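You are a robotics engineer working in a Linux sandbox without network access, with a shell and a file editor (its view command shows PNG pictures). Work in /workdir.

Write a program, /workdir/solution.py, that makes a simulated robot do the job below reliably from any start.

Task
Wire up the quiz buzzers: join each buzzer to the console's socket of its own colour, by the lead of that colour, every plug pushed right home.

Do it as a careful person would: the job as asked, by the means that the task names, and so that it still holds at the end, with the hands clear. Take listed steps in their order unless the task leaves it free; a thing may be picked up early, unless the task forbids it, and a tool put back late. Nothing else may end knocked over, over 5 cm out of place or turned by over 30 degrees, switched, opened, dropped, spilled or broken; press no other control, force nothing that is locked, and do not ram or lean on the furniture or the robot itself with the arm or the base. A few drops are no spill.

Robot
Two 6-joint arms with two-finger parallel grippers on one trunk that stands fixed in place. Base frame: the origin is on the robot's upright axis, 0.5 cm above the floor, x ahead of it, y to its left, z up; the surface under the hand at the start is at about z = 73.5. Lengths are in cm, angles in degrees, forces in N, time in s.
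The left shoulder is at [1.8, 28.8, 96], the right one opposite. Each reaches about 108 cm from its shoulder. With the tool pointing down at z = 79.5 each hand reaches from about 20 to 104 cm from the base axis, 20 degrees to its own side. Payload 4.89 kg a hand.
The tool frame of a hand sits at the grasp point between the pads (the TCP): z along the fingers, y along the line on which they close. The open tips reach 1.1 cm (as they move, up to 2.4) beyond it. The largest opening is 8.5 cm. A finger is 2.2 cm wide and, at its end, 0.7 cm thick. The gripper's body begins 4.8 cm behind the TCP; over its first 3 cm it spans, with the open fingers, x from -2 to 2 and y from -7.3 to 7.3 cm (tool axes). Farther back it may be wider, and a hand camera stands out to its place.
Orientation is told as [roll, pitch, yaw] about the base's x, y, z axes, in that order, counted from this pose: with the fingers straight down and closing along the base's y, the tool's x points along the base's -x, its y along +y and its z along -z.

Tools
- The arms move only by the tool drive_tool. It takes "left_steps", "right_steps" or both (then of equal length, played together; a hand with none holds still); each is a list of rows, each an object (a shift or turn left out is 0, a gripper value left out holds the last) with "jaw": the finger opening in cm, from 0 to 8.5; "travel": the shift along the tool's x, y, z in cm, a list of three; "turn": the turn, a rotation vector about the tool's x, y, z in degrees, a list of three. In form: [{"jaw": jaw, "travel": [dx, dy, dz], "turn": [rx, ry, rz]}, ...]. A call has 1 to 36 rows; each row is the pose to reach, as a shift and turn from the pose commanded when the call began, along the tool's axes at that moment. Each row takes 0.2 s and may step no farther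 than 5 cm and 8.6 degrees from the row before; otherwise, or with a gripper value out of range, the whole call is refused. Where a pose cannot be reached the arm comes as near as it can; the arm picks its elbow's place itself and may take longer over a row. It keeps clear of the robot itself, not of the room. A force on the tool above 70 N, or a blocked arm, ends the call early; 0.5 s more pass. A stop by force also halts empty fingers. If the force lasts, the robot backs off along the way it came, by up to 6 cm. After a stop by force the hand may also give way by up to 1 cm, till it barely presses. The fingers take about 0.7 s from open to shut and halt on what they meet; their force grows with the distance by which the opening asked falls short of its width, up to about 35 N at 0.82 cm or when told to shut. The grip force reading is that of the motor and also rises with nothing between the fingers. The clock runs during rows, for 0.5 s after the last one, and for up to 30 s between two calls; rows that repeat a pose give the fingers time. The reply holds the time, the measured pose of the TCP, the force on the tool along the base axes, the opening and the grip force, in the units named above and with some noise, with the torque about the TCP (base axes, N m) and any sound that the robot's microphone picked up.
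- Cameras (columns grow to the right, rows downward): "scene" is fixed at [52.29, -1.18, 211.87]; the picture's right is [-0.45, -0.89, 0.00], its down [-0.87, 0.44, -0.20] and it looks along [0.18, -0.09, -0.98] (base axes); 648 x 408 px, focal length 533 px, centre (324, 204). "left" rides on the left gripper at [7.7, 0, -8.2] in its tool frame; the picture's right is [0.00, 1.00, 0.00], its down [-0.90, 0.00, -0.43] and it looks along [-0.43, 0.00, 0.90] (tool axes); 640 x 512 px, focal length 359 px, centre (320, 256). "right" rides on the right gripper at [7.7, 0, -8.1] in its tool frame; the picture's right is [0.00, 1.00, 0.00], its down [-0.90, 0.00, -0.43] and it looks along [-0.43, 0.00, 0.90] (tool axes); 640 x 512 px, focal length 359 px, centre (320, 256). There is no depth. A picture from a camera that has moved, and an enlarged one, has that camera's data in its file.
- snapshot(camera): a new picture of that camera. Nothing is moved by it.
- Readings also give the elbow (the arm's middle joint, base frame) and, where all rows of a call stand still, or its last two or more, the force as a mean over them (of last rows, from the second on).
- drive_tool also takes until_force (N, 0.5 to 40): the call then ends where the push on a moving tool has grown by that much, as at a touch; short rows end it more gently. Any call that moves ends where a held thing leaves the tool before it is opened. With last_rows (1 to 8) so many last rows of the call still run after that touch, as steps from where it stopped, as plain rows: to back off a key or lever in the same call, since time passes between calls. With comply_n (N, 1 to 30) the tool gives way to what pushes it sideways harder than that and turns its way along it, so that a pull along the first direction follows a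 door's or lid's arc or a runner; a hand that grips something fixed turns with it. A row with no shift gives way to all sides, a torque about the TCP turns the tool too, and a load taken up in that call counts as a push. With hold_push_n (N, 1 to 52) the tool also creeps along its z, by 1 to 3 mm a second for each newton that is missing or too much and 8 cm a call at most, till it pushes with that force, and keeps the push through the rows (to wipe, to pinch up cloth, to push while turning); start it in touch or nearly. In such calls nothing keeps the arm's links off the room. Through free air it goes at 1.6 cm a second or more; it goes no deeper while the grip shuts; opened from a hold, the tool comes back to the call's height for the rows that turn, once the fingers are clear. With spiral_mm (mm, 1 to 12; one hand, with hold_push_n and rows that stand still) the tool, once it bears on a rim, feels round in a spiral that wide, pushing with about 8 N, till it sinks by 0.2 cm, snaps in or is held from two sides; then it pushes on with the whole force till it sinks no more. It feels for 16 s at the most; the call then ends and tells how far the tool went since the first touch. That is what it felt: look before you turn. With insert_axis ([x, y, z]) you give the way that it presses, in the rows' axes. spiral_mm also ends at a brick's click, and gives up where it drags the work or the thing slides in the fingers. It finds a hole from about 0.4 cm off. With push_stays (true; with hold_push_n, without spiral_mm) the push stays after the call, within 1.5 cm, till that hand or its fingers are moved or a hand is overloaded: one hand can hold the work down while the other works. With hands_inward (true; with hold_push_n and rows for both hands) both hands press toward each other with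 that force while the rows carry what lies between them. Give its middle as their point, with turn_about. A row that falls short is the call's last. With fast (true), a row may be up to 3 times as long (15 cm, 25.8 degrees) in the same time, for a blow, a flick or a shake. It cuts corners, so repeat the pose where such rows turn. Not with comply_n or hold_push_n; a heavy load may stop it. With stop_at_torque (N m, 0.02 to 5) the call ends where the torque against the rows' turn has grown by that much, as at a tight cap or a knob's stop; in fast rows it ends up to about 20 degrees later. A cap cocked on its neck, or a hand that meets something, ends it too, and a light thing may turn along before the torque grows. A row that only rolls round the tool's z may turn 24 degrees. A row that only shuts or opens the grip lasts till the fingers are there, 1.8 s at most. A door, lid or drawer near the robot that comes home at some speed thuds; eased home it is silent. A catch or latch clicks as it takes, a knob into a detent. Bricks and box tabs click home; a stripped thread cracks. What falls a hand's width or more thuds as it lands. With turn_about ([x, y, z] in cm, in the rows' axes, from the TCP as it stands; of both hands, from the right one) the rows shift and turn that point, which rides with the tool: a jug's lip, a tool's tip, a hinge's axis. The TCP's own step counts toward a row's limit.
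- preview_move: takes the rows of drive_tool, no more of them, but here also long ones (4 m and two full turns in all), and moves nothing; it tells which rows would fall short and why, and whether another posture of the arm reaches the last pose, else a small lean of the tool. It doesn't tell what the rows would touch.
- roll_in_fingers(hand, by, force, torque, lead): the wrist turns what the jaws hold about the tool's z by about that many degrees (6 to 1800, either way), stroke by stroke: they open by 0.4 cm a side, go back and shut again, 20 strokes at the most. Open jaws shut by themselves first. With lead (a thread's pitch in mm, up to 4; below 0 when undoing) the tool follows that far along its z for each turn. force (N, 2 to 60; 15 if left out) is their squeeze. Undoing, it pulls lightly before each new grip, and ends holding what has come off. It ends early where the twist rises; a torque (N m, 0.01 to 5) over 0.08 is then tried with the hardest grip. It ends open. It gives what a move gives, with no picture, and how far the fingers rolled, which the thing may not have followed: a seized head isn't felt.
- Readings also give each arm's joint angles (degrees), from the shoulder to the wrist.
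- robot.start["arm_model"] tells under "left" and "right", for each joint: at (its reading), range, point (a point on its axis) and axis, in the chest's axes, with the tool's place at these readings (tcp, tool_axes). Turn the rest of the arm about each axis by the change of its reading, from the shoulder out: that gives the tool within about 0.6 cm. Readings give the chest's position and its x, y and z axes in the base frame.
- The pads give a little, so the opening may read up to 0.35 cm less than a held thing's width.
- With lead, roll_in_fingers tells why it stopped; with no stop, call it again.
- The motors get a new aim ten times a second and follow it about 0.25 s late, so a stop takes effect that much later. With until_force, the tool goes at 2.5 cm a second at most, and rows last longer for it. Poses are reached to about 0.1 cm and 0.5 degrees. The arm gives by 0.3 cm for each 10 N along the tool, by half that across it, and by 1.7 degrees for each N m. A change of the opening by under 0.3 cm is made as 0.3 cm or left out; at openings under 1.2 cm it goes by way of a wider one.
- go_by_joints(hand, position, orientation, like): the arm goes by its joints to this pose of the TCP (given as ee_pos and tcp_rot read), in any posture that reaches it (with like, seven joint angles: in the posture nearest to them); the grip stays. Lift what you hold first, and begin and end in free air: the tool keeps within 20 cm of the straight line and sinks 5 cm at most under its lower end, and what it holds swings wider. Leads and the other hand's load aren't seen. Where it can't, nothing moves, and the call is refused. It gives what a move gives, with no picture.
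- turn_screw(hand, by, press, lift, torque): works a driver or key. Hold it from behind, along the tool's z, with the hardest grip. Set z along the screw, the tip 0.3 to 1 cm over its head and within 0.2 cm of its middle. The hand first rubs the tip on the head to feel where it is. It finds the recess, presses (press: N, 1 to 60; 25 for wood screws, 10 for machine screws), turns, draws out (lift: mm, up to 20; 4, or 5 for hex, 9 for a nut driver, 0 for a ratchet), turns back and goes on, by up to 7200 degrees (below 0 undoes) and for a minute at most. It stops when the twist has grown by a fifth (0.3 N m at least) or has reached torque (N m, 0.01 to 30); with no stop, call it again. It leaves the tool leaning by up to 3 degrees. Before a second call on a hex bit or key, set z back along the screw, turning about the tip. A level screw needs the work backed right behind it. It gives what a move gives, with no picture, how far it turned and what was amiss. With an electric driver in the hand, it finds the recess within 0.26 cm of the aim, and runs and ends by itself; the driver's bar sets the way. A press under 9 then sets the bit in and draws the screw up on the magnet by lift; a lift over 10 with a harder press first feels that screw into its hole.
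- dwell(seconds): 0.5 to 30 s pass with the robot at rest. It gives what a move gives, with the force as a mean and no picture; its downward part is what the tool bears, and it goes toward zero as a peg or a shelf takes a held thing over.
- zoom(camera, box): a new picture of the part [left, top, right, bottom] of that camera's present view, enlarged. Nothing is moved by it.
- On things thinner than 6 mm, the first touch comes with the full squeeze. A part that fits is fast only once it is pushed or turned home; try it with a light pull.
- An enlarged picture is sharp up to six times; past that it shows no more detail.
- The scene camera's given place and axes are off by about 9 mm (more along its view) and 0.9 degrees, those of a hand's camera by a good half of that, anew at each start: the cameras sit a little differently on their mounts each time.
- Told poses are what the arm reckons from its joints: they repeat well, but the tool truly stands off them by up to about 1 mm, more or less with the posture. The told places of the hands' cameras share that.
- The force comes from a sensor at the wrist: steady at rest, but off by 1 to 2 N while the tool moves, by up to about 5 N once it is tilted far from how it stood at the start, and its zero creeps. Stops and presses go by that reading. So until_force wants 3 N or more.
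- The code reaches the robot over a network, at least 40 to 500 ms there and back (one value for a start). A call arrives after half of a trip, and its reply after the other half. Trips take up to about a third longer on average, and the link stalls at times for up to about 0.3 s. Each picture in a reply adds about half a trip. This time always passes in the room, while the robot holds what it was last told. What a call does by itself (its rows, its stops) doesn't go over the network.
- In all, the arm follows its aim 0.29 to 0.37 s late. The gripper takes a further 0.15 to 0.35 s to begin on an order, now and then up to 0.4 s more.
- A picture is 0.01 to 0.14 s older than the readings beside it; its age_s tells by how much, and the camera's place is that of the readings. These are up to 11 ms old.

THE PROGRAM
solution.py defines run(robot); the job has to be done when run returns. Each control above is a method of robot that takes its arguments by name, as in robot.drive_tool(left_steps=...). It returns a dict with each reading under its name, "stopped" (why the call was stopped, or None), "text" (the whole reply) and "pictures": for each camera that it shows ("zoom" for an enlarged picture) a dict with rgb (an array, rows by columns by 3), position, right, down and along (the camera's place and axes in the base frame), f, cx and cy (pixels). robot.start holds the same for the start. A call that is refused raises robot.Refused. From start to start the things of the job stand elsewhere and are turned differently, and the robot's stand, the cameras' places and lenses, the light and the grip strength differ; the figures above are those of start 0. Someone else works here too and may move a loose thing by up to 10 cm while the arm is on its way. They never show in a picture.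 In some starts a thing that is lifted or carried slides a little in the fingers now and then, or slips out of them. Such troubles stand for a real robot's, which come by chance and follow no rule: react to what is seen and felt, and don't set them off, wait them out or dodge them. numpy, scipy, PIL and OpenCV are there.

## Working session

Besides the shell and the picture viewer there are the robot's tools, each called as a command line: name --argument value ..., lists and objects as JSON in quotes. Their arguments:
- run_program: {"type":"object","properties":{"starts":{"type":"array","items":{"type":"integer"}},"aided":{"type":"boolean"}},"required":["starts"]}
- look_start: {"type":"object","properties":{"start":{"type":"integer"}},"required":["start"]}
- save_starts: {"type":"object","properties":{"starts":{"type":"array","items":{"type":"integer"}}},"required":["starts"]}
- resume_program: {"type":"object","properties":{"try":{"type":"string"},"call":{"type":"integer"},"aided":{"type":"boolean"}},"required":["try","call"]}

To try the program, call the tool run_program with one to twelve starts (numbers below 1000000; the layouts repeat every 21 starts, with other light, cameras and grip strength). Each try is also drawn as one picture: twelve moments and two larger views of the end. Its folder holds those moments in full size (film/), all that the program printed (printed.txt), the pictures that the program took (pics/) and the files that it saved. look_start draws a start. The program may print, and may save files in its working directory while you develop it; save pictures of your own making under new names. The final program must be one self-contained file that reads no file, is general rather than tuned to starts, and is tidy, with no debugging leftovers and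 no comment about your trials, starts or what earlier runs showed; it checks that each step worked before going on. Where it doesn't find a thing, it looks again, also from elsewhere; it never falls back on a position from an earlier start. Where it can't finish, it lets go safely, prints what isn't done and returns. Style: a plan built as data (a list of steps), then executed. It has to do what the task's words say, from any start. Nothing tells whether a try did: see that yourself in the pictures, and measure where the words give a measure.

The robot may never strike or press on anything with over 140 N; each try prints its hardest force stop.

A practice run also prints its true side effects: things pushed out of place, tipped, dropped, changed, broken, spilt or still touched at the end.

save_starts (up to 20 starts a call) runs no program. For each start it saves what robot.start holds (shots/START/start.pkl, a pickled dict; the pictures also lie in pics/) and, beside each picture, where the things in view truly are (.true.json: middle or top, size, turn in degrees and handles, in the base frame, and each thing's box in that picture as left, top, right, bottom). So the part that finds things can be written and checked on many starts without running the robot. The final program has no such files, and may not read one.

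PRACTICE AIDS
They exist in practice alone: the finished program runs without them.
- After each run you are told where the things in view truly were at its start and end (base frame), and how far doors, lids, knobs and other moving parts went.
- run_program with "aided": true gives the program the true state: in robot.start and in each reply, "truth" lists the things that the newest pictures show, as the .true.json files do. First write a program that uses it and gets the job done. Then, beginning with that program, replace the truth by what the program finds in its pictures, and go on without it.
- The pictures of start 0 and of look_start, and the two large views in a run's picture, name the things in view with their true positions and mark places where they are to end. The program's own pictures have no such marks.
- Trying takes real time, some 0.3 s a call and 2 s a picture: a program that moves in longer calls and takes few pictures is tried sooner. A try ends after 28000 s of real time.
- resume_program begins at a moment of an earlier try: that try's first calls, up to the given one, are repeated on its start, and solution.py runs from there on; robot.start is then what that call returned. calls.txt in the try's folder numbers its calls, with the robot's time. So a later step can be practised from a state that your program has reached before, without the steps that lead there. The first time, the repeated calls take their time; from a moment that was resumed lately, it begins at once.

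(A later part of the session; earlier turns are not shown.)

```bash
cd /workdir; cat src/g_grasp.py src/i_plan.py
```

```text
# ---------------------------------------------------------------- choosing a grasp

# A plug, or a piece of cord so far behind the middle of its barrel, with x toward the pin.
Target = namedtuple("Target", "pose behind cost")
# A way to take a target: where along it, the radius that it has there, and how the hand stands.
# Only a firm one will do to push the plug home; the others bring it out into the open.
Style = namedtuple("Style", "firm along radius aside jaw tilt roll turn cost")
Grasp = namedtuple("Grasp", "hand target style cost")
UNSEEN_COST = 6             # of a cord whose plug is not in view
WRONG_END_COST = 9

PLUG_STYLES = [
    Style(True, along, BARREL_RADIUS, 0, jaw, tilt, roll, 0,
          0.5 * abs(along + 0.3) + 0.04 * abs(tilt - 18) + 0.1 * abs(roll) + 2.2 - jaw)
    for along, tilt, roll, jaw in itertools.product(
        (-0.3, 0.15, -0.7), (18, 24, 12, 30), (0, -7, 7), (2.2, 1.9))
] + [
    Style(False, along, BARREL_RADIUS, 0, 1.9, tilt, roll, turn,
          4 + 0.4 * abs(along + 0.3) + 0.03 * abs(tilt - 10) + 0.1 * abs(roll) + turn / 360)
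    for along, tilt, roll, turn in itertools.product(
        (-0.3, -1.0, -1.6, 0.5, 1.3), (10, 0, 20, 30, -10), (0, -8, 8, -14, 14), (0, 180))
] + [
    Style(False, along, radius, aside, 1.4, tilt, 0, turn, 5 + abs(aside) + 0.05 * tilt + turn / 360)
    for (along, radius), aside, tilt, turn in itertools.product(
        ((3.0, PIN_RADIUS), (-3.0, 0.37)), (0, -0.25, 0.25), (0, 10), (0, 180))
]
CORD_STYLES = [
    Style(False, 0, CORD_RADIUS, aside, jaw, tilt, 0, turn, 6.2 + 0.08 * tilt + abs(aside) - jaw)
    for (jaw, aside), tilt, turn in itertools.product(
        ((1.7, 0), (1.25, 0), (1.25, -0.3), (1.25, 0.3)), (0, 8, 16), (0, 180))
]


def tool_angles(tool):
    return Rotation.from_matrix((tool @ FINGERS_DOWN)[:3, :3]).as_euler("xyz", degrees=True)


def fingertips(tool):
    return transform(tool, (0, 0, FINGER_TIP))


def grip_pose(target, style):
    """The tool pose with the fingertips as far round the target as the table lets them go."""
    lean = np.radians(style.tilt)
    depth = FINGER_TIP + (FINGER_HALF_WIDTH * abs(np.sin(lean)) - 0.6) / np.cos(lean)
    tool = (target.pose @ frame((style.along, style.aside, 0), roll=style.roll)
            @ frame(pitch=-style.tilt, yaw=style.turn) @ FINGERS_DOWN @ frame((0, 0, -depth)))
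    extent = np.array([FINGER_HALF_WIDTH, style.jaw / 2 + FINGER_THICKNESS, FINGER_TIP])
    lowest = transform(tool, corners((-extent, extent)))[:, 2].min()
    floor = -0.12 if target.behind else 0.08
    return tool @ frame((0, 0, max(0, floor - lowest) / tool[2, 2]))


def in_hand(tool, plug):
    """The plug's pose in the tool frame once the pads have centred it."""
    relative = inverse(tool) @ plug
    along = unit(relative[:3, 0] * (1, 0, 1))
    across = np.array([0, -np.sign(along[0]), 0])
    held = frame(relative[:3, 3] * (1, 0, 1))
    held[:3, :3] = np.stack([along, across, np.cross(along, across)], axis=1)
    return held


def bite(held):
    """The length of barrel that lies between the pads."""
    axis = transform(held, grid(np.linspace(-BARREL_HALF, BARREL_HALF, 64), (0,)))
    return 2 * BARREL_HALF * np.mean((abs(axis[:, 0]) < FINGER_HALF_WIDTH) & (axis[:, 2] < FINGER_TIP - 0.1))


def before(socket, held, gap):
    """The tool pose that has the tip of the held plug's pin so far before the socket."""
    return frame(socket - (PIN_TIP + gap, 0, 0)) @ inverse(held)


def setting_down(spot, held):
    """The tool pose that has the held lead just over this spot, with the hand fairly upright."""
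    roll, pitch, yaw = tool_angles(spot @ inverse(held))
    tool = frame(roll=roll, pitch=np.clip(pitch, -35, 20), yaw=yaw) @ FINGERS_DOWN
    lowest = transform(tool, np.vstack([gripper_points(2.2), transform(held, PLUG_POINTS)]))[:, 2].min()
    return shifted(tool, np.r_[(spot - tool @ held)[:2, 3], 0.7 - lowest])


def can_plug(hand, held, socket):
    tool = before(socket, held, SEATED - PIN_TIP)
    _, pitch, yaw = tool_angles(tool)
    return abs(yaw) < 10 and -38 < pitch < -9 and hand.reaches(tool)


def can_take(hand, target, style, socket, boxes):
    tool = grip_pose(target, style)
    held = in_hand(tool, target.pose)
    if style.radius == BARREL_RADIUS and bite(held) < (1.1 if style.firm else 0.35):
        return False
    return (abs(tool_angles(tool)[2]) < WRIST_TURN and hand.reaches(tool)
            and (not style.firm or can_plug(hand, held, socket))
            and room_for(tool, style.jaw, boxes) > 0.25)


def clutter(view, labels, points, colour=None, own=1.0):
    """The share of these points at which something lies on the table."""
    worth = np.array([own if name == colour else 1 for name in COLOURS] + [0, 0.5, 0.25, 0.1])
    return worth[view.sample(labels, points, HIDDEN)].mean()


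def crowding(view, labels, plugs, colour, target, along, radius, aside, jaw):
    """The cost of what lies between and under the fingers, and of what lies across the target."""
    def patch(half_length, sideways):
        return transform(target.pose, grid(along + np.linspace(-half_length, half_length, 11), sideways))

    outer, cost = jaw / 2 + FINGER_THICKNESS, 0
    for side in (-1, 1):
        swept = np.linspace(side * (radius + 0.25), aside + side * (outer + 0.1), 5)
        cost += 11 * clutter(view, labels, patch(1.25, swept))
        cost += 2.5 * clutter(view, labels, patch(0.8, aside + side * (outer + np.array([0.35, 0.7]))))
    across = view.sample(labels, patch(1.25, np.linspace(-0.5, 0.5, 4) * radius), HIDDEN)
    cost += 15 * np.mean((across < TABLE) & (across != COLOURS.index(colour)))
    axis = grid(np.linspace(SLEEVE_END + 0.4, PIN_TIP - 0.2, 17), (0,))
    margin = np.where(abs(axis[:, 0]) < BARREL_HALF, 0.5, 0.2)
    for plug in plugs:
        if apart(plug.pose, target.pose) > 0.5:
            x, y, _ = np.abs(transform(inverse(target.pose) @ plug.pose, axis) - (along, aside, 0)).T
            cost += 8 * np.any((x < FINGER_HALF_WIDTH + 0.2) & (y < outer + margin))
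    return cost


def pin_covered(view, labels, plug, boxes):
    """Whether a cord lies across the plug's pin, or something stands over it."""
    strips = [transform(plug, grid(np.linspace(2, PIN_TIP, 14), (side * 0.55, side * 0.8))) for side in (-1, 1)]
    crossed = all(np.sum(view.sample(labels, strip, HIDDEN) < TABLE) > 1 for strip in strips)
    return crossed or clearance(np.vstack(strips) + (0, 0, 2.5), boxes) < 0


def find_targets(view, labels, colour, seated, outward):
    """The loose plugs of this colour and the pieces of cord by which they can be drawn.

    Of two loose plugs the one that lies farther outward comes first, or the cord would loop.
    """
    plugs = find_plugs(view, labels, colour)[:2 - len(seated)]
    targets = []
    for plug in plugs:
        cost = WRONG_END_COST * any(outward * (other.pose[1, 3] - plug.pose[1, 3]) > 0.8 for other in plugs)
        targets.append(Target(plug.pose, 0, cost + 6 * max(0, 0.85 - plug.score)))
        for length, pose in enumerate(trace_cord(view, labels, colour, plug.pose, 16)[1:], 2):
            targets.append(Target(pose, length - SLEEVE_END, cost + 0.5 + 0.2 * length))
    for socket in [] if plugs else seated:
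        cord = trace_cord(view, labels, colour, frame(socket - (SEATED, 0, 0)), CORD_LENGTH - 2)
        for length, pose in enumerate(cord[17:], 18):
            behind = CORD_LENGTH - length - SLEEVE_END
            targets.append(Target(pose @ frame(yaw=180), behind, UNSEEN_COST + 0.1 * behind))
    return targets


# ---------------------------------------------------------------- the plan

Step = namedtuple("Step", "action arguments tries")


def wiring_plan(sockets):
    """The steps, in an order in which finished leads cover none of the plugs still to be taken.

    On each side the lead of the nearest buzzer goes first and has its other plug set aside;
    then the console's sockets are filled from the outside in.  At the end all sockets are gone
    over again, and what is not home is mended.
    """
    plan = []
    for side in (1, -1):
        colours = sorted((colour for (kind, colour), place in sockets.items()
                          if kind == "buzzer" and side * place[1] > 0 and ("console", colour) in sockets),
                         key=lambda colour: side * sockets["buzzer", colour][1])
        for colour in colours[:1]:
            plan += [Step(Wiring.connect, [("buzzer", colour)], 8),
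                     Step(Wiring.set_aside, [("console", colour)], 3)]
        for colour in sorted(colours, key=lambda colour: -side * sockets["console", colour][1]):
            kinds = ("console",) if colour == colours[0] else ("buzzer", "console")
            plan += [Step(Wiring.connect, [(kind, colour)], 8) for kind in kinds]
    names = sorted((name for name in sockets if ("buzzer", name[1]) in sockets), key=lambda name: sockets[name][1])
    return plan + 2 * [Step(Wiring.connect, [name], 4) for name in names] + [Step(Wiring.withdraw, [], 3)]


def execute(job, plan):
    for step in plan:
        for _ in range(step.tries):
            try:
                for hand in job.ready:
                    job.let_go(hand)
                step.action(job, *step.arguments)
                break
            except Failed as reason:
                print(step.action.__name__, *itertools.chain(*step.arguments), "-", reason)


def run(robot):
    job = Wiring(robot)
    execute(job, [Step(Wiring.survey, [], 3)])
    execute(job, wiring_plan(job.sockets))
    undone = [f"{colour} {kind} plug" for colour in COLOURS for kind in ("buzzer", "console")
              if (kind, colour) not in job.filled]
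    print("Not home: " + ", ".join(undone) if undone else "All twelve plugs are home.")
```

```bash
cd /workdir; cat src/h_job.py
```

```text
# ---------------------------------------------------------------- the job

STAND_OFF = 1.8
HOME_GAP = 0.2
OVER_THE_LEADS = 18         # a plug carried this high keeps its cord from sweeping the table
SLOPE = 1
# Where to look for a lead: x, y toward the side of its buzzer, and from how far.
SEARCH = ((-24, 17, 36), (-6, 20, 30), (-22, 34, 32), (-19, -15, 34), (-30, 12, 28), (-6, -20, 30))


class Wiring(Bench):
    """The steps of the job."""

    def __init__(self, robot):
        super().__init__(robot)
        self.tried = set()      # sockets that may hold a plug
        self.checked = set()    # sockets seen filled since a lead was last handled
        self.missed = []        # places where the lead was taken, so far in vain
        self.pushes = Counter()
        self.overview = None    # the last wide view and its labels

    def hand_cost(self, hand, place):
        spare = hand.spare(frame(place, pitch=-18) @ FINGERS_DOWN)
        return 0.1 * max(0, 7 - spare) + 0.1 * hand.parked - 0.004 * hand.side * place[1]

    def hand_for(self, place):
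        return min(self.ready, key=lambda hand: self.hand_cost(hand, place))

    def side_of(self, colour):
        return np.sign(self.sockets["buzzer", colour][1])

    def tethers(self, colour):
        return [self.sockets[name] for name in self.filled if name[1] == colour]

    def best_grasp(self, name, view, labels, aimed=None):
        """The cheapest grasp in this view that brings a plug nearer to the socket, or None."""
        (kind, colour), socket, boxes = name, self.sockets[name], self.obstacles()
        outward = self.side_of(colour) * (1 if kind == "buzzer" else -1)
        plugs = [plug for lead in COLOURS for plug in find_plugs(view, labels, lead)]
        hand_costs = {hand: self.hand_cost(hand, socket) + bool(aimed and hand is not aimed.hand)
                      for hand in self.ready}
        grasps = []
        for target in find_targets(view, labels, colour, self.tethers(colour), outward):
            crowd = functools.cache(functools.partial(crowding, view, labels, plugs, colour, target))
            detour = 0.1 * min(apart(target.pose, aimed.target.pose), 10) if aimed else 0
            for style in CORD_STYLES if target.behind else PLUG_STYLES:
                place = transform(target.pose, (style.along, 0, 0))
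                misses = sum(np.linalg.norm((place - missed)[:2]) < 1.3 for missed in self.missed)
                cost = (target.cost + style.cost + detour + 3 * misses
                        + crowd(style.along, style.radius, style.aside, style.jaw))
                grasps += [Grasp(hand, target, style, cost + hand_costs[hand]) for hand in self.ready]
        return next((grasp for grasp in sorted(grasps, key=lambda grasp: grasp.cost)
                     if can_take(grasp.hand, grasp.target, grasp.style, socket, boxes)), None)

    def choose_grasp(self, name):
        """Look for the lead, then look at the chosen place from close above."""
        found = []
        for attempt, (x, y, distance) in enumerate(SEARCH):
            place = np.array([x, self.side_of(name[1]) * y, 0])
            hand = self.hand_for(place if attempt else self.sockets[name])
            view = self.view_from(hand, place, distance, above=24)
            labels = self.labels(view, self.obstacles())
            if not attempt:
                self.overview = view, labels
            found += filter(None, [self.best_grasp(name, view, labels)])
            if found and found[-1].target.cost < UNSEEN_COST - 1 + 2.5 * attempt:
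                break
        grasp = min(found, key=lambda grasp: grasp.cost, default=None)
        for tolerance in (4.5, 6, 9):
            if grasp is None:
                break
            aimed, (x, y, _) = grasp, grasp.target.pose[:3, 3]
            view = self.view_from(aimed.hand, (min(x, -3), y, 0), 22, above=21)
            labels = self.labels(view, self.obstacles())
            grasp = self.best_grasp(name, view, labels, aimed)
            if grasp and grasp.hand is aimed.hand and apart(grasp.target.pose, aimed.target.pose) < tolerance:
                return grasp, view, labels
        if found:
            self.missed.append(aimed.target.pose[:3, 3])
        raise Failed("no plug was found that can be taken")

    def take(self, name):
        """Close the fingers on the lead, as near to the plug for this socket as there is room."""
        grasp, top_view, top_labels = self.choose_grasp(name)
        hand, target, style, _ = grasp
        boxes, tool = self.obstacles(), grip_pose(target, style)
        hand.travel(tool @ frame((0, 0, -11)), tool @ frame((0, 0, -5.5)), jaw=style.jaw)
        self.missed.append(transform(target.pose, (style.along, 0, 0)))
        if not target.behind:
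            view = hand.look()
            seen = target._replace(pose=triangulate(top_view, view, target.pose))
            if likeness(view, self.labels(view, boxes), name[1], state_of(seen.pose)[None])[0] < 0.4:
                raise Failed("the plug is no longer where it was")
            if room_for(grip_pose(seen, style), style.jaw, boxes) > 0.1:
                target, tool = seen, grip_pose(seen, style)
        self.close_on(hand, tool, style.jaw, 2 * style.radius)
        hand.held = in_hand(hand.pose, target.pose)
        if not target.behind and pin_covered(top_view, top_labels, target.pose, boxes):
            drawn = shifted(hand.pose, (0, 0, 0.5) - 3.5 * target.pose[:3, 0] * (1, 1, 0))
            if all(room_for(pose, 1.4, boxes) > 0.25 for pose in between(hand.pose, drawn, 1)):
                hand.feel(drawn, force=TUG)
        return grasp

    def close_on(self, hand, tool, jaw, width):
        """Lower the open fingers to this pose and shut them on something of such a width."""
        self.checked.clear()
        short = hand.feel(tool @ frame((0, 0, -4)), tool)
        if 0.3 < short < 1.6 and room_for(tool, jaw + 1, self.obstacles()) > 0.1:
            hand.grip(jaw + 1)
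            hand.grip(jaw)
            short = hand.feel(tool)
        if short > 0.5:
            raise Failed("something is in the way of the fingers")
        hand.grip(0)
        if not -0.35 < hand.opening - width < 0.14:
            hand.release()
            raise Failed("the fingers did not close on the lead")

    def carry(self, hand, goal, heights):
        """Lift what the hand holds, bring it round the fixed things and lower it to the goal."""
        start, boxes, width = hand.pose, self.obstacles(), hand.opening
        way = way_round(fingertips(start), fingertips(goal), self.sockets)
        covered = np.r_[0, np.cumsum(np.linalg.norm(np.diff(way, axis=0), axis=1))]
        first, last = tool_angles(start), tool_angles(goal)
        parts = np.linspace(0, 1, int(max(covered[-1] / 1.3, abs(last - first).max() / 6)) + 2)
        points = np.vstack([gripper_points(1.4), transform(hand.held, PLUG_POINTS)])
        for height in heights:
            places = np.stack([np.interp(parts * covered[-1], covered, axis) for axis in way.T], axis=1)
            places[:, 2] = np.minimum(height, 9.5 + SLOPE * (1 - parts) * covered[-1])
            poses = [frame(place, *(first + part * (last - first))) @ FINGERS_DOWN @ frame((0, 0, -FINGER_TIP))
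                     for part, place in zip(parts, places)]
            if all(clearance(transform(pose, points), boxes) > 0.6 for pose in poses):
                break
        stopped = hand.move(*poses, goal, stride=1.5, until_force=TUG)
        if hand.opening < 0.7 * width:
            raise Failed("the lead slipped out of the fingers")
        if stopped and apart(hand.pose, goal) > 1.0:
            reached = np.argmin([apart(hand.pose, pose) for pose in poses])
            hand.move(poses[reached - 2] if reached > 2 else shifted(start, (0, 0, 0.5)), stride=1.0)
            raise Failed("the lead was caught on its way")

    def lay_clear(self, hand, name, behind=0, wanted=None):
        """Lay the held lead down with its plug in the open, where it can be taken firmly."""
        colour, socket, boxes = name[1], self.sockets[name], self.obstacles()
        here, tethers = hand.pose @ hand.held @ frame((behind, 0, 0)), self.tethers(colour)
        loose = sorted(find_plugs(*self.overview, colour)[:2], key=lambda plug: apart(plug.pose, here))
        other_ends = tethers or [plug.pose[:3, 3] for plug in loose[1:]]
        near = grid(np.linspace(-2.5, 2, 12), np.linspace(-2.6, 2.6, 13))
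        ahead = grid(np.linspace(2, 6.5, 20), (-0.5, 0, 0.5))
        around = grid(np.linspace(-5, 5.5, 20), np.linspace(-4, 4, 17))

        def cost(spot):
            total = (30 * clutter(*self.overview, transform(spot, near), colour, 0.4 * (wanted is None))
                     + 30 * clutter(*self.overview, transform(spot, ahead), colour, 0)
                     + 15 * clutter(*self.overview, transform(spot, around), colour, 0.2 * (wanted is None))
                     + sum(max(0, np.linalg.norm(spot[:3, 3] - tether) - 24) for tether in tethers)
                     + sum(max(0, 3 - np.sign(here[1, 3] - y) * (spot[1, 3] - y)) for _, y, _ in other_ends))
            if wanted is not None:
                return total + 0.5 * apart(spot, wanted) + 0.03 * abs(turn_of(inverse(wanted) @ spot)[2])
            return (total + 0.08 * apart(spot, here) + max(0, 4 - apart(spot, here))
                    + 0.01 * abs(heading(spot[:3, 0])) + 0.2 * bool(behind) * max(0, spot[0, 3] + 5 - here[0, 3]))

        spots = [frame(place, yaw=yaw) for yaw in (0, -35, 35, -70, 70)
                 for place in grid(range(-24, -7, 2), range(-36, 37, 2), (BARREL_RADIUS + 0.1,))]
        for spot in sorted(spots, key=cost):
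            tool = setting_down(spot @ frame((-min(behind, spot[0, 3] + 25), 0, 0)), hand.held)
            target = Target(spot, 0, 0)
            if (abs(tool_angles(tool)[2]) < WRIST_TURN and hand.reaches(tool) and room_for(tool, 2.2, boxes) > 1
                    and room_for(grip_pose(target, PLUG_STYLES[0]), 2.2, boxes) > 2
                    and clearance(transform(spot, PLUG_POINTS), boxes) > 1
                    and any(can_take(other, target, PLUG_STYLES[0]._replace(tilt=24), socket, boxes)
                            for other in self.ready)):
                self.carry(hand, tool, (3, 6, 9.5))
                break
        self.let_go(hand)

    def let_go(self, hand):
        """Put down what the hand holds, off the fixed things."""
        if hand.held is None:
            return
        points = transform(hand.pose, np.vstack([gripper_points(2.2), transform(hand.held, PLUG_POINTS)]))
        down = np.array([0, 0, min(0.3 - points[:, 2].min(), 0)])
        for aside in sorted(grid(range(-12, 1, 2), range(-6, 7, 2)), key=np.linalg.norm):
            if hand.opening > 0.05 and all(clearance(points + step, self.obstacles()) > 0.2 for step in
                                           (aside / 2, aside, aside + down / 2, aside + down)):
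                hand.feel(shifted(hand.pose, aside), shifted(hand.pose, aside + down))
                break
        hand.release()

    def aim(self, hand, name):
        """Measure how the plug sits in the fingers; gives the hole as this hand sees it."""
        socket = self.sockets[name]
        view = hand.look(closely_at=(hand.pose @ hand.held)[:3, 3] + (0.8, 0, 0))
        hole = hole_middle(view, name[1], socket)
        if hole is None or np.linalg.norm(hole - socket) > 0.3:
            hole = socket
        view, guess = painted_over(view, hole), view.tool @ hand.held
        guesses = ([guess @ frame(pitch=pitch) for pitch in (0, -24, -12, 12, 24, 36)]
                   + [guess @ frame(slid) for slid in ((-0.8, 0, 0), (0.8, 0, 0), (0, 0, 0.5), (0, 0, -0.5))])
        pose, fit = best_fit([view], guesses, (0.4, 0.12, 0.25, 4, 2.5))
        if fit < 0.4:
            raise Failed("the plug cannot be made out in the fingers")
        hand.held = inverse(view.tool) @ pose
        tool = before(socket, hand.held, SEATED - PIN_TIP + 1)
        if not -42 < tool_angles(tool)[1] < 0 or room_for(tool, 1.4, self.obstacles()) < 0:
            raise Failed("the plug has slid in the fingers")
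        return hole

    def insert(self, hand, name):
        """Ease the pin into the hole, aiming anew wherever it meets the face."""
        for offset in ((0, 0, 0), (0, 0, 0), (0, 0, 0.25), (0, 0, -0.25), (0, 0.25, 0), (0, -0.25, 0)):
            hole = self.aim(hand, name) + offset
            self.tried.add(name)
            gaps = np.r_[1.0, np.linspace(0.4, -0.4, 8), np.linspace(-0.6, -1.6, 5)]
            if hand.feel(*(before(hole, hand.held, gap) for gap in gaps), force=TUG) < 1.0:
                return
            hand.move(before(hole, hand.held, STAND_OFF), stride=0.5)
        raise Failed("the pin did not find the hole")

    def push_home(self, hand, gap=None):
        """Push the plug in by this gap, or as hard as the hand may; then ease off and let go."""
        if gap is None:
            hand.drive([{}] * 12, hold_push_n=52, insert_axis=hand.pose[0, :3].tolist())
        else:
            hand.move(shifted(hand.pose, (gap + 1.3, 0, 0)), stride=0.13, until_force=40)
        hand.move(shifted(hand.pose, (ARM_GIVE * min(hand.force[0], 0), 0, 0)), stride=0.3)
        hand.release()

    def push_again(self, name, gap):
        """Take a plug that sticks part way in its socket, and push it home.

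        If the fingers slide along the barrel, every third try pushes it from behind.
        """
        socket = self.sockets[name]
        hand = self.use(self.hand_for(socket))
        self.pushes[name] += 1
        style = PLUG_STYLES[0] if self.pushes[name] % 3 else Style(False, -3.0, 0.39, 0, 2.0, 8, 0, 0, 0)
        plug = Target(frame(socket - (SEATED + gap, 0, 0)), 0, 0)
        tool = grip_pose(plug, style) @ frame((0, 0, 0.3))
        hand.travel(tool @ frame((0, 0, -8)), tool @ frame((0, 0, -5)), jaw=style.jaw)
        self.close_on(hand, tool, style.jaw, 2 * style.radius)
        self.push_home(hand)

    def inspect(self, name):
        """Look at a socket and note whether it is filled; gives its plug's gap, None if empty."""
        socket, gaps = self.sockets[name], []
        hand = self.hand_for(socket)
        for yaw, tilt, above in ((0, 15, 14), (25, 18, 8), (-25, 18, 8)):
            view = self.view_from(hand, socket - (3, 0, 0), 20, yaw=yaw, tilt=tilt, above=above)
            gap = plug_gap(view, self.labels(view, []), name[1], socket)
            if gap is not None and gap < HOME_GAP:
                self.filled.add(name)
                self.checked.add(name)
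                return gap
            gaps += [] if gap is None else [gap]
        self.filled.discard(name)
        return float(np.median(gaps)) if len(gaps) > 1 else None

    def connect(self, name):
        """Get a plug of the socket's colour home in it."""
        if name not in self.sockets:
            raise Failed("the socket was not found")
        gap = self.inspect(name) if name in self.tried - self.checked else None
        if name in self.filled:
            return
        if gap is not None:
            self.push_again(name, gap)
        else:
            self.tried.discard(name)
            self.fetch_and_insert(name)
        self.inspect(name)
        if name not in self.filled:
            raise Failed("the plug is not home")
        self.missed.clear()

    def fetch_and_insert(self, name):
        for _ in range(3):
            hand, target, style, _ = self.take(name)
            if style.firm:
                break
            self.lay_clear(hand, name, target.behind)
        else:
            raise Failed("the plug does not come to lie in the open")
        goal = before(self.sockets[name], hand.held, STAND_OFF)
        trailing = not self.tethers(name[1]) and abs(goal[1, 3] - hand.pose[1, 3]) > 13
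        self.carry(hand, goal, (OVER_THE_LEADS,) if trailing else (6.5, 9.5))
        try:
            self.insert(hand, name)
        except Failed:
            if hand.opening > BARREL_RADIUS:
                self.lay_clear(hand, name)
            raise
        self.push_home(hand, self.sockets[name][0] - SEATED - (hand.pose @ hand.held)[0, 3])

    def set_aside(self, name):
        """Lay the free plug of a lead before the place where other leads will be strung."""
        colour = name[1]
        if ("buzzer", colour) in self.filled and name not in self.filled:
            side = self.side_of(colour)
            wanted = frame(self.sockets["buzzer", colour] * (1, 1, 0) - (14, 5 * side, 0), yaw=-70 * side)
            hand, target, _, _ = self.take(name)
            self.lay_clear(hand, name, target.behind, wanted)
            self.missed.clear()

    def withdraw(self):
        for hand in self.hands:
            hand.park()
```

```bash
cd /workdir; cat src/c_sockets.py src/d_plugs.py
```

```text
# ---------------------------------------------------------------- finding the sockets

HUES = {"red": (-22, 22), "yellow": (26, 68), "green": (85, 175), "blue": (195, 252),
        "purple": (256, 332)}
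STRONG_CHANNEL = {"red": 0, "yellow": 0, "white": 0, "green": 1, "blue": 2, "purple": 2}
Mark = namedtuple("Mark", "colour view pixel")


def hue_saturation_value(rgb):
    hsv = cv2.cvtColor(np.float32(rgb).reshape(-1, 1, 3) / 255, cv2.COLOR_RGB2HSV)
    hue, saturation, value = np.moveaxis(hsv.reshape(np.shape(rgb)), -1, 0)
    return (hue + 22) % 360 - 22, saturation, value


def colour_name(rgb):
    hue, saturation, value = hue_saturation_value(rgb)
    if value > 0.42 and saturation < (0.22 if 190 < hue < 330 else 0.4):
        return "white"
    for name, (low, high) in HUES.items():
        if low <= hue < high and value > 0.14 and saturation > (0.6 if high < 80 else 0.3):
            return name
    return None


def socket_marks(view):
    """Dark spots in an evenly coloured face: they may be sockets."""
    marks = []
    for channel, level in itertools.product(range(3), (0.55, 0.75)):
        plane = view.smooth[..., channel]
        filled = cv2.morphologyEx(plane, cv2.MORPH_CLOSE, np.ones((19, 19), np.uint8))
        dark = (plane < level * filled) & (filled - plane > 10)
        count, spots, stats, middles = cv2.connectedComponentsWithStats(dark.astype(np.uint8))
        for index in range(1, count):
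            x, y, width, height, area = stats[index]
            rim = 3 + int(0.4 * np.sqrt(area))
            room = min(x, y, plane.shape[1] - x - width, plane.shape[0] - y - height)
            if not 4 <= area <= 1200 or area < 0.4 * width * height or room < rim:
                continue
            window = np.s_[y - rim:y + height + rim, x - rim:x + width + rim]
            away = cv2.distanceTransform((spots[window] != index).astype(np.uint8), cv2.DIST_L2, 3)
            ring = view.smooth[window][(away > rim / 2) & (away <= rim)]
            face = np.median(ring, axis=0)
            colour, pixel = colour_name(face), middles[index]
            if (STRONG_CHANNEL.get(colour) == channel and view.rays(pixel)[2] < -0.2
                    and np.percentile(np.abs(ring - face).max(axis=1), 90) < 0.22 * face.max()
                    and all(np.linalg.norm(mark.pixel - pixel) > 4 for mark in marks)):
                size = max(width, height) / view.scale(view.on_plane(pixel, SOCKET_HEIGHT))
                if 0.3 < size < 1.3:
                    marks.append(Mark(colour, view, pixel))
    return marks


def mark_place(mark):
    return mark.view.on_plane(mark.pixel, SOCKET_HEIGHT)


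def hole_middle(view, colour, guess):
    """The middle of the socket's hole in the upright face through guess, or None."""
    ys, zs = np.meshgrid(*2 * [np.linspace(-0.7, 0.7, 71)])
    offsets, radii = np.stack([0 * ys, ys, zs], axis=-1), np.hypot(ys, zs)
    middle = np.array(guess, float)
    for _ in range(5):
        patch = view.sample(view.smooth, middle + offsets)[..., STRONG_CHANNEL[colour]]
        face = np.median(patch[(radii > 0.5) & (radii < 0.7)])
        hole = np.median(patch[radii < 0.18])
        if hole > 0.85 * face - 1:
            return None
        weights = np.clip(2 * (face - patch) / (face - hole) - 0.5, 0, 1) * (radii < 0.55)
        middle += np.tensordot(weights, offsets, 2) / weights.sum()
    return middle if 0.24 < 0.02 * np.sqrt(weights.sum() / np.pi) < 0.44 else None


def console_row(marks):
    """The best row of evenly spaced sockets: its frame, and its colours from right to left."""
    places = np.array([mark_place(mark) for mark in marks])
    best_score, best = 2.0, (None, [])
    for a, b in itertools.permutations(range(len(marks)), 2):
        span = places[b] - places[a]
        gaps = np.linalg.norm(span) / CONSOLE_PITCH
        if not 1.8 < gaps < 5.3 or abs(gaps - round(gaps)) > 0.25 or unit(span)[1] < 0.3:
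            continue
        row = {}
        for slot in range(6):
            misses = np.linalg.norm(places - places[a] - span * slot / round(gaps), axis=1)
            nearest = int(misses.argmin())
            if misses[nearest] < 1.2:
                row.setdefault(marks[nearest].colour, (1 - misses[nearest] / 2, places[nearest]))
        score = sum(weight for weight, _ in row.values())
        if score > best_score:
            middle = np.mean([place for _, place in row.values()], axis=0) * (1, 1, 0)
            best_score, best = score, (frame(middle, yaw=heading(span) - 90), list(row))
    return best


def rough_sockets(marks, order):
    """The sockets' places: the console's from its row, the buzzers' where marks crowd."""
    sockets = {("console", colour): np.array([0, (slot - 2.5) * CONSOLE_PITCH, SOCKET_HEIGHT])
               for slot, colour in enumerate(order)}
    for colour in COLOURS:
        places = np.array([mark_place(mark) for mark in marks if mark.colour == colour])
        places = np.array([place for place in places if abs(place[1]) > 17 and place[0] < 10])
        if len(places) >= 3:
            gaps = np.linalg.norm(places[:, None] - places, axis=2)
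            support = np.exp(-(gaps / 1.5) ** 2).sum(axis=1)
            sockets["buzzer", colour] = places[gaps[support.argmax()] < 2].mean(axis=0)
    return sockets


def calibrate(hand, marks, order):
    """Fit the camera's seat, the bench frame and the buzzers' places to the marks.

    Gives the sockets that several views agree on.
    """
    found = {}
    for tolerance in (2.5, 0.6):
        sockets = rough_sockets(marks, order)
        names, guesses = list(sockets), np.array(list(sockets.values()))
        seen = []
        for mark, (index, name) in itertools.product(marks, enumerate(names)):
            place = mark_place(mark)
            if mark.colour == name[1] and np.linalg.norm(place - guesses[index]) < tolerance:
                hole = hole_middle(mark.view, mark.colour, place)
                if hole is not None:
                    seen.append((index, mark.view.told, mark.view.project(hole)))
        if len(seen) < 15:
            return {}
        which, told, pixels = map(np.array, zip(*seen))
        lens = marks[0].view

        def unpack(x):
            places = guesses.copy()
            places[6:, :2] += x[10:].reshape(-1, 2)
            return frame(x[:3], *x[3:6]), hand.bench @ frame(x[6:9], yaw=x[9]), places

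        def misses(x):
            fix, bench, places = unpack(x)
            to_camera = inverse(told @ fix) @ bench
            local = np.einsum("nij,nj->ni", to_camera[:, :3, :3], places[which]) + to_camera[:, :3, 3]
            return lens.centre + lens.focal * local[:, :2] / local[:, 2:] - pixels

        x = np.zeros(2 * len(names) - 2)
        for loss in ("soft_l1", "cauchy"):
            x = least_squares(lambda x: np.r_[misses(x).ravel(), 0.2 * x[:6], 0.01 * x[6:]],
                              x, loss=loss, f_scale=0.5).x
        agreed = np.bincount(which[np.linalg.norm(misses(x), axis=1) < 1.2], minlength=len(names))
        hand.fix, hand.bench, places = unpack(x)
        for mark in marks:
            hand.place(mark.view)
        found = {name: place for name, place, count in zip(names, places, agreed) if count >= 3}
    return found


# ---------------------------------------------------------------- finding the plugs

TABLE, BLACK, METAL, HIDDEN = range(len(COLOURS), len(COLOURS) + 4)
Plug = namedtuple("Plug", "colour pose score")


def outline_mask(view, shapes):
    """Where these convex shapes, each given by its corners, lie in the picture."""
    mask = np.zeros(view.rgb.shape[:2], np.uint8)
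    for points in shapes:
        pixels = np.clip(view.project(points), -20000, 20000).round().astype(np.int32)
        cv2.fillConvexPoly(mask, cv2.convexHull(pixels), 1)
    return mask > 0


def painted_over(view, hole):
    """The view without this hole, whose bright rim is easily taken for the tip of a pin."""
    rim = [hole + 0.47 * frame(roll=angle)[:3, 1] for angle in range(0, 360, 15)]
    view = copy.copy(view)
    view.smooth = smoothed(cv2.inpaint(view.rgb, np.uint8(outline_mask(view, [rim])), 3, cv2.INPAINT_NS))
    return view


def label_pixels(view, hidden):
    """For each pixel: the number of a lead's colour, or TABLE, BLACK, METAL or HIDDEN."""
    image = cv2.GaussianBlur(view.smooth, (0, 0), 0.6)
    hue, saturation, value = hue_saturation_value(image)
    tint = np.log((image[..., ::2] + 8) / (image[..., 1:2] + 8))
    wood = ~hidden & (hue < 70) & (saturation > 0.28)
    if wood.mean() < 0.05:
        wood = ~hidden
    plain = wood & (np.abs(tint - np.median(tint[wood], axis=0)) < (0.12, 0.25)).all(axis=2)
    sums = cv2.resize(np.dstack([image, np.ones_like(value)]) * plain[..., None], None,
                      fx=0.125, fy=0.125, interpolation=cv2.INTER_AREA)
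    sums = cv2.GaussianBlur(sums, (0, 0), 2.5) + 0.002 * sums.mean(axis=(0, 1)) + 1e-9
    table = cv2.resize(sums[..., :3] / sums[..., 3:], value.shape[::-1])

    ratio = (image + 2) / (table + 2)
    redder, bluer = np.moveaxis(tint - np.log((table[..., ::2] + 8) / (table[..., 1:2] + 8)), 2, 0)
    yellower = np.log((np.maximum(image[..., 1] - image[..., 2], 0) + 15)
                      / (np.maximum(table[..., 1] - table[..., 2], 0) + 15))
    tests = {"red": (redder > 0.36) & (saturation > 0.6),
             "yellow": (yellower - np.clip(bluer, -0.3, 0) - np.clip(redder, -0.1, 0) > 0.42)
             & (saturation > 0.6),
             "green": (saturation > 0.33) & (value > 0.1),
             "blue": (saturation > 0.38) & (value > 0.14),
             "purple": (saturation > 0.33) & (value > 0.14) & (bluer > 0.3),
             "white": (saturation < 0.42) & (ratio[..., 1] > 1.25) & (ratio[..., 2] > 1.45)}
    labels = np.full(value.shape, TABLE, np.uint8)
    labels[(redder < -0.13) | (bluer > 0.35)] = METAL
    labels[(labels == METAL) & (ratio[..., 0] < 0.45)] = BLACK
    for colour, test in tests.items():
        low, high = HUES.get(colour, (-360, 360))
        labels[test & (hue >= low) & (hue < high)] = COLOURS.index(colour)
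    glint = (value > 0.5) & ((labels >= TABLE) | (labels == COLOURS.index("white")))
    for lead in range(TABLE):
        closed = cv2.morphologyEx(np.uint8(labels == lead), cv2.MORPH_CLOSE, np.ones((5, 5)))
        labels[glint & (closed > 0)] = lead
    labels[hidden] = HIDDEN
    return labels


def plug_points(states, eye, marks):
    """Points of plugs with these states (x, y, z, pitch, yaw), as seen from the eye.

    Each mark is a distance along the plug, across it, and from its axis toward the eye.
    """
    pitch, yaw = np.radians(states[:, 3]), np.radians(states[:, 4])
    along = np.stack([np.cos(pitch) * np.cos(yaw), np.cos(pitch) * np.sin(yaw), -np.sin(pitch)], 1)
    across = unit(np.cross(eye - states[:, :3], along))
    return states[:, None, :3] + marks @ np.stack([along, across, np.cross(along, across)], 1)


def state_of(pose):
    return np.r_[pose[:3, 3], -np.degrees(np.arcsin(pose[2, 0])), heading(pose[:3, 0])]


def pose_of(state):
    return frame(state[:3], pitch=state[3], yaw=state[4])


def surface(alongs, acrosses, radius=0.0):
    return np.array([(s, t, np.sqrt(max(radius ** 2 - t ** 2, 0))) for s in alongs for t in acrosses])


# For a plug's barrel, the strips beside it, its sleeve, its pin and its cord: their marks, and
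# what the plug's own colour, another lead's colour, TABLE, BLACK, METAL and HIDDEN count for there.
PLUG_PARTS = (
    (surface(np.linspace(-1.4, 1.4, 8), (-0.52, -0.2, 0.2, 0.52), BARREL_RADIUS),
     (0.55, 0.2, -0.2, -0.2, -0.1, 0.2)),
    (surface(np.linspace(-1.4, 1.4, 6), (-0.95, 0.95)), (-0.3, 0, 0, 0, 0, -0.05)),
    (surface((-2.4, -2.1, -1.8), (-0.17, 0, 0.17), 0.33), (-0.1, 0.08, -0.1, 0.25, 0.1, 0.08)),
    (surface(np.linspace(2.1, 4.1, 6), (-0.14, 0.14), PIN_RADIUS), (-0.2, 0.05, -0.1, 0.1, 0.1, 0.04)),
    (surface(np.linspace(-3.8, -2.9, 4), (0,), CORD_RADIUS), (0.1, 0.03, -0.05, -0.05, -0.05, 0.03)),
)


def likeness(view, labels, colour, states, parts=PLUG_PARTS):
    """How much the picture looks like a plug of this colour in each state; 1 at best."""
    total = 0
    for marks, (own, other, *rest) in parts:
        worth = np.array([own if name == colour else other for name in COLOURS] + rest)
        seen = view.sample(labels, plug_points(states, view.eye, marks), HIDDEN)
        total = total + worth[seen].mean(axis=1)
    return total


def plug_outline():
    """Marks on a plug's outline, right half then left half, and the way out of the plug at each."""
    radii = ([(s, 0.69) for s in np.linspace(-1.4, 1.4, 9)]
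             + [(s, 0.28 + 0.14 * (s - SLEEVE_END)) for s in np.linspace(-2.5, -1.7, 6)]
             + [(s, PIN_RADIUS) for s in np.linspace(2.7, 4.0, 5)])
    marks = [((s, radius, 0), (0, 1, 0)) for s, radius in radii]
    for angle in np.radians(np.linspace(7, 60, 5)):
        across, up = np.sin(angle), np.cos(angle)
        for s, radius in ((SLEEVE_END, CORD_RADIUS), (-BARREL_HALF, 0.42), (1.55, 0.66), (4.3, 0.24)):
            marks.append(((s, radius * across, radius * up), (up, 0.7 * across, 0)))
    return np.vstack([np.multiply(marks, (1, -1, 1)), marks]).transpose(1, 0, 2)


OUTLINE, OUTWARD = plug_outline()


def sharpness(view, states, gap):
    """How well both halves of the plug's outline lie on edges of the picture; 1 at best."""
    inside, outside = (
        np.sqrt(view.sample(view.smooth, plug_points(states, view.eye, OUTLINE + side * gap * OUTWARD)))
        for side in (-1, 1))
    step = np.linalg.norm(inside - outside, axis=2)
    right, left = np.split(step / (step + 1.2), 2, axis=1)
    return (2 * right * left / (right + left + 1e-6)).mean(axis=1)


def climb(score, state, spread, rounds=6, count=200):
    """The best state near this one, by a random search that narrows round by round."""
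    random = np.random.default_rng(0)
    shape = np.diag(np.square(spread, dtype=float))
    for _ in range(rounds):
        states = random.multivariate_normal(state, shape, count)
        states[0] = state
        scores = score(states)
        best = states[np.argsort(-scores)[:count // 10]]
        state, shape = best[0], 0.1 * shape + np.cov(best.T)
    return state, scores.max()


def middles(view, mask, height, thinnest, thickest, spacing):
    """Places on the middle lines of those parts of the mask that have such a radius."""
    depth = cv2.distanceTransform(mask.astype(np.uint8), cv2.DIST_L2, 3)
    rows, columns = np.nonzero((depth > 1) & (depth >= cv2.dilate(depth, np.ones((3, 3))) - 0.5))
    places = view.on_plane(np.stack([columns, rows], axis=1), height)
    radii = depth[rows, columns] / view.scale(places)
    inside = ((places > WORK_AREA[0]) & (places < WORK_AREA[1])).all(axis=1)
    places = places[inside & (radii > thinnest) & (radii < thickest)]
    return places[np.unique(np.round(places / spacing), axis=0, return_index=True)[1]][:600]


def find_plugs(view, labels, colour):
    """The plugs of this colour that lie on the table in this view, the clearest first."""
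    places = middles(view, labels == COLOURS.index(colour), BARREL_RADIUS, 0.38, 1.6, 0.3)
    if not len(places):
        return []
    states = np.array([(*place, 0, yaw) for place in places for yaw in range(-180, 180, 8)])
    scores = likeness(view, labels, colour, states)
    plugs = []
    for _ in range(6):
        if scores.max() < 0.4:
            break
        seed = states[scores.argmax()]
        scores[np.linalg.norm((transform(inverse(pose_of(seed)), states[:, :3])) / (2, 1, 1), axis=1) < 1] = 0
        state, score = climb(lambda s: likeness(view, labels, colour, s), seed, (0.15, 0.15, 0, 0, 4), 3)
        state, _ = climb(lambda s: sharpness(view, s, 0.1) + 0.5 * likeness(view, labels, colour, s),
                         state, (0.08, 0.08, 0, 0, 2), 4)
        if score > 0.55 and all(np.linalg.norm(plug.pose[:3, 3] - state[:3]) > 1 for plug in plugs):
            plugs.append(Plug(colour, pose_of(state), score))
    return sorted(plugs, key=lambda plug: -plug.score)


def trace_cord(view, labels, colour, plug, length):
    """Poses a cm apart along the cord behind this plug, with x toward it, as far as it is seen."""
    worth = np.array([1 if name == colour else -0.2 for name in COLOURS] + [-1.2, -0.6, -0.6, -0.4])
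    turns = np.arange(-36, 37, 4)
    steps = np.array([frame(yaw=turn) @ frame((-1, 0, 0)) for turn in turns])
    probes = grid((0, 0.33, 0.67), (-0.12, 0, 0.12))
    start = view.on_plane(view.project(transform(plug, (SLEEVE_END, 0, 0))), CORD_RADIUS)
    paths, scores = frame(start, yaw=heading(plug[:3, 0]))[None, None], np.zeros(1)
    best_path, best_score = paths[0], 0
    for _ in range(length):
        ends = (paths[:, -1:] @ steps).reshape(-1, 4, 4)
        seen = view.sample(labels, probes @ ends[:, :3, :3].transpose(0, 2, 1) + ends[:, None, :3, 3], HIDDEN)
        scores = (scores[:, None] - (turns / 50) ** 2).ravel() + worth[seen].mean(axis=1)
        kept = np.argsort(-scores)[:150]
        paths, scores = np.concatenate([paths[kept // len(turns)], ends[kept, None]], axis=1), scores[kept]
        if scores[0] < best_score - 3:
            break
        if scores[0] > best_score:
            best_path, best_score = paths[0], scores[0]
    places = best_path[:, :3, 3]
    return [frame((ahead + 2 * place + after) / 4, yaw=heading(ahead - after))
            for ahead, place, after in zip(places, places[1:], places[2:])]


def refit(views, pose, spread):
    """The plug pose near this one that fits the edges in the views best, and how well it does."""
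    views, state = [view.within(pose) for view in views], np.zeros(5)
    for gap, share, doubt in ((0.15, 1.0, 0.008), (0.04, 0.35, 0.003)):
        def fit(states):
            return np.mean([sharpness(view, states, max(gap, 1.5 / view.scale(np.zeros(3))))
                            for view in views], axis=0)

        state, _ = climb(lambda s: fit(s) - doubt * np.square(s / spread).sum(axis=1),
                         state, np.multiply(spread, share), 7, 300)
    return pose @ pose_of(state), fit(state[None])[0]


def triangulate(top_view, side_view, pose):
    """The pose of a plug that seems to lie here in the top view, though it may rest on cords."""
    guesses = [shifted(pose, top_view.on_plane(top_view.project(pose[:3, 3]), height) - pose[:3, 3])
               @ frame(pitch=pitch)
               for height, pitch in [(BARREL_RADIUS, 0), *itertools.product((1.5, 2.3, 3.1), (0, 18))]]
    return best_fit([top_view, side_view], guesses, (0.25, 0.15, 0.25, 5, 2))[0]


def best_fit(views, guesses, spread):
    """Like refit, from several guesses, of which the first is the likeliest."""
    fits = [refit(views, pose, spread) for pose in guesses]
    return max(fits, key=lambda result: result[1] + 0.04 * (result is fits[0]))


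def plug_gap(view, labels, colour, socket):
    """How far the plug in this socket is from home; None if there is none."""
    states = np.array([(*(socket - (SEATED + gap, 0, 0)), 0, 0) for gap in np.arange(-0.2, 2.6, 0.1)])
    scores = likeness(view, labels, colour, states, PLUG_PARTS[::2])
    if scores.max() < 0.6:
        return None
    best = states[np.argmax(scores + sharpness(view, states, 0.12))]
    pose, fit = refit([view], pose_of(best), (0.3, 0.1, 0.02, 0.3, 1))
    return socket[0] - SEATED - pose[0, 3] if fit > 0.3 else None
```

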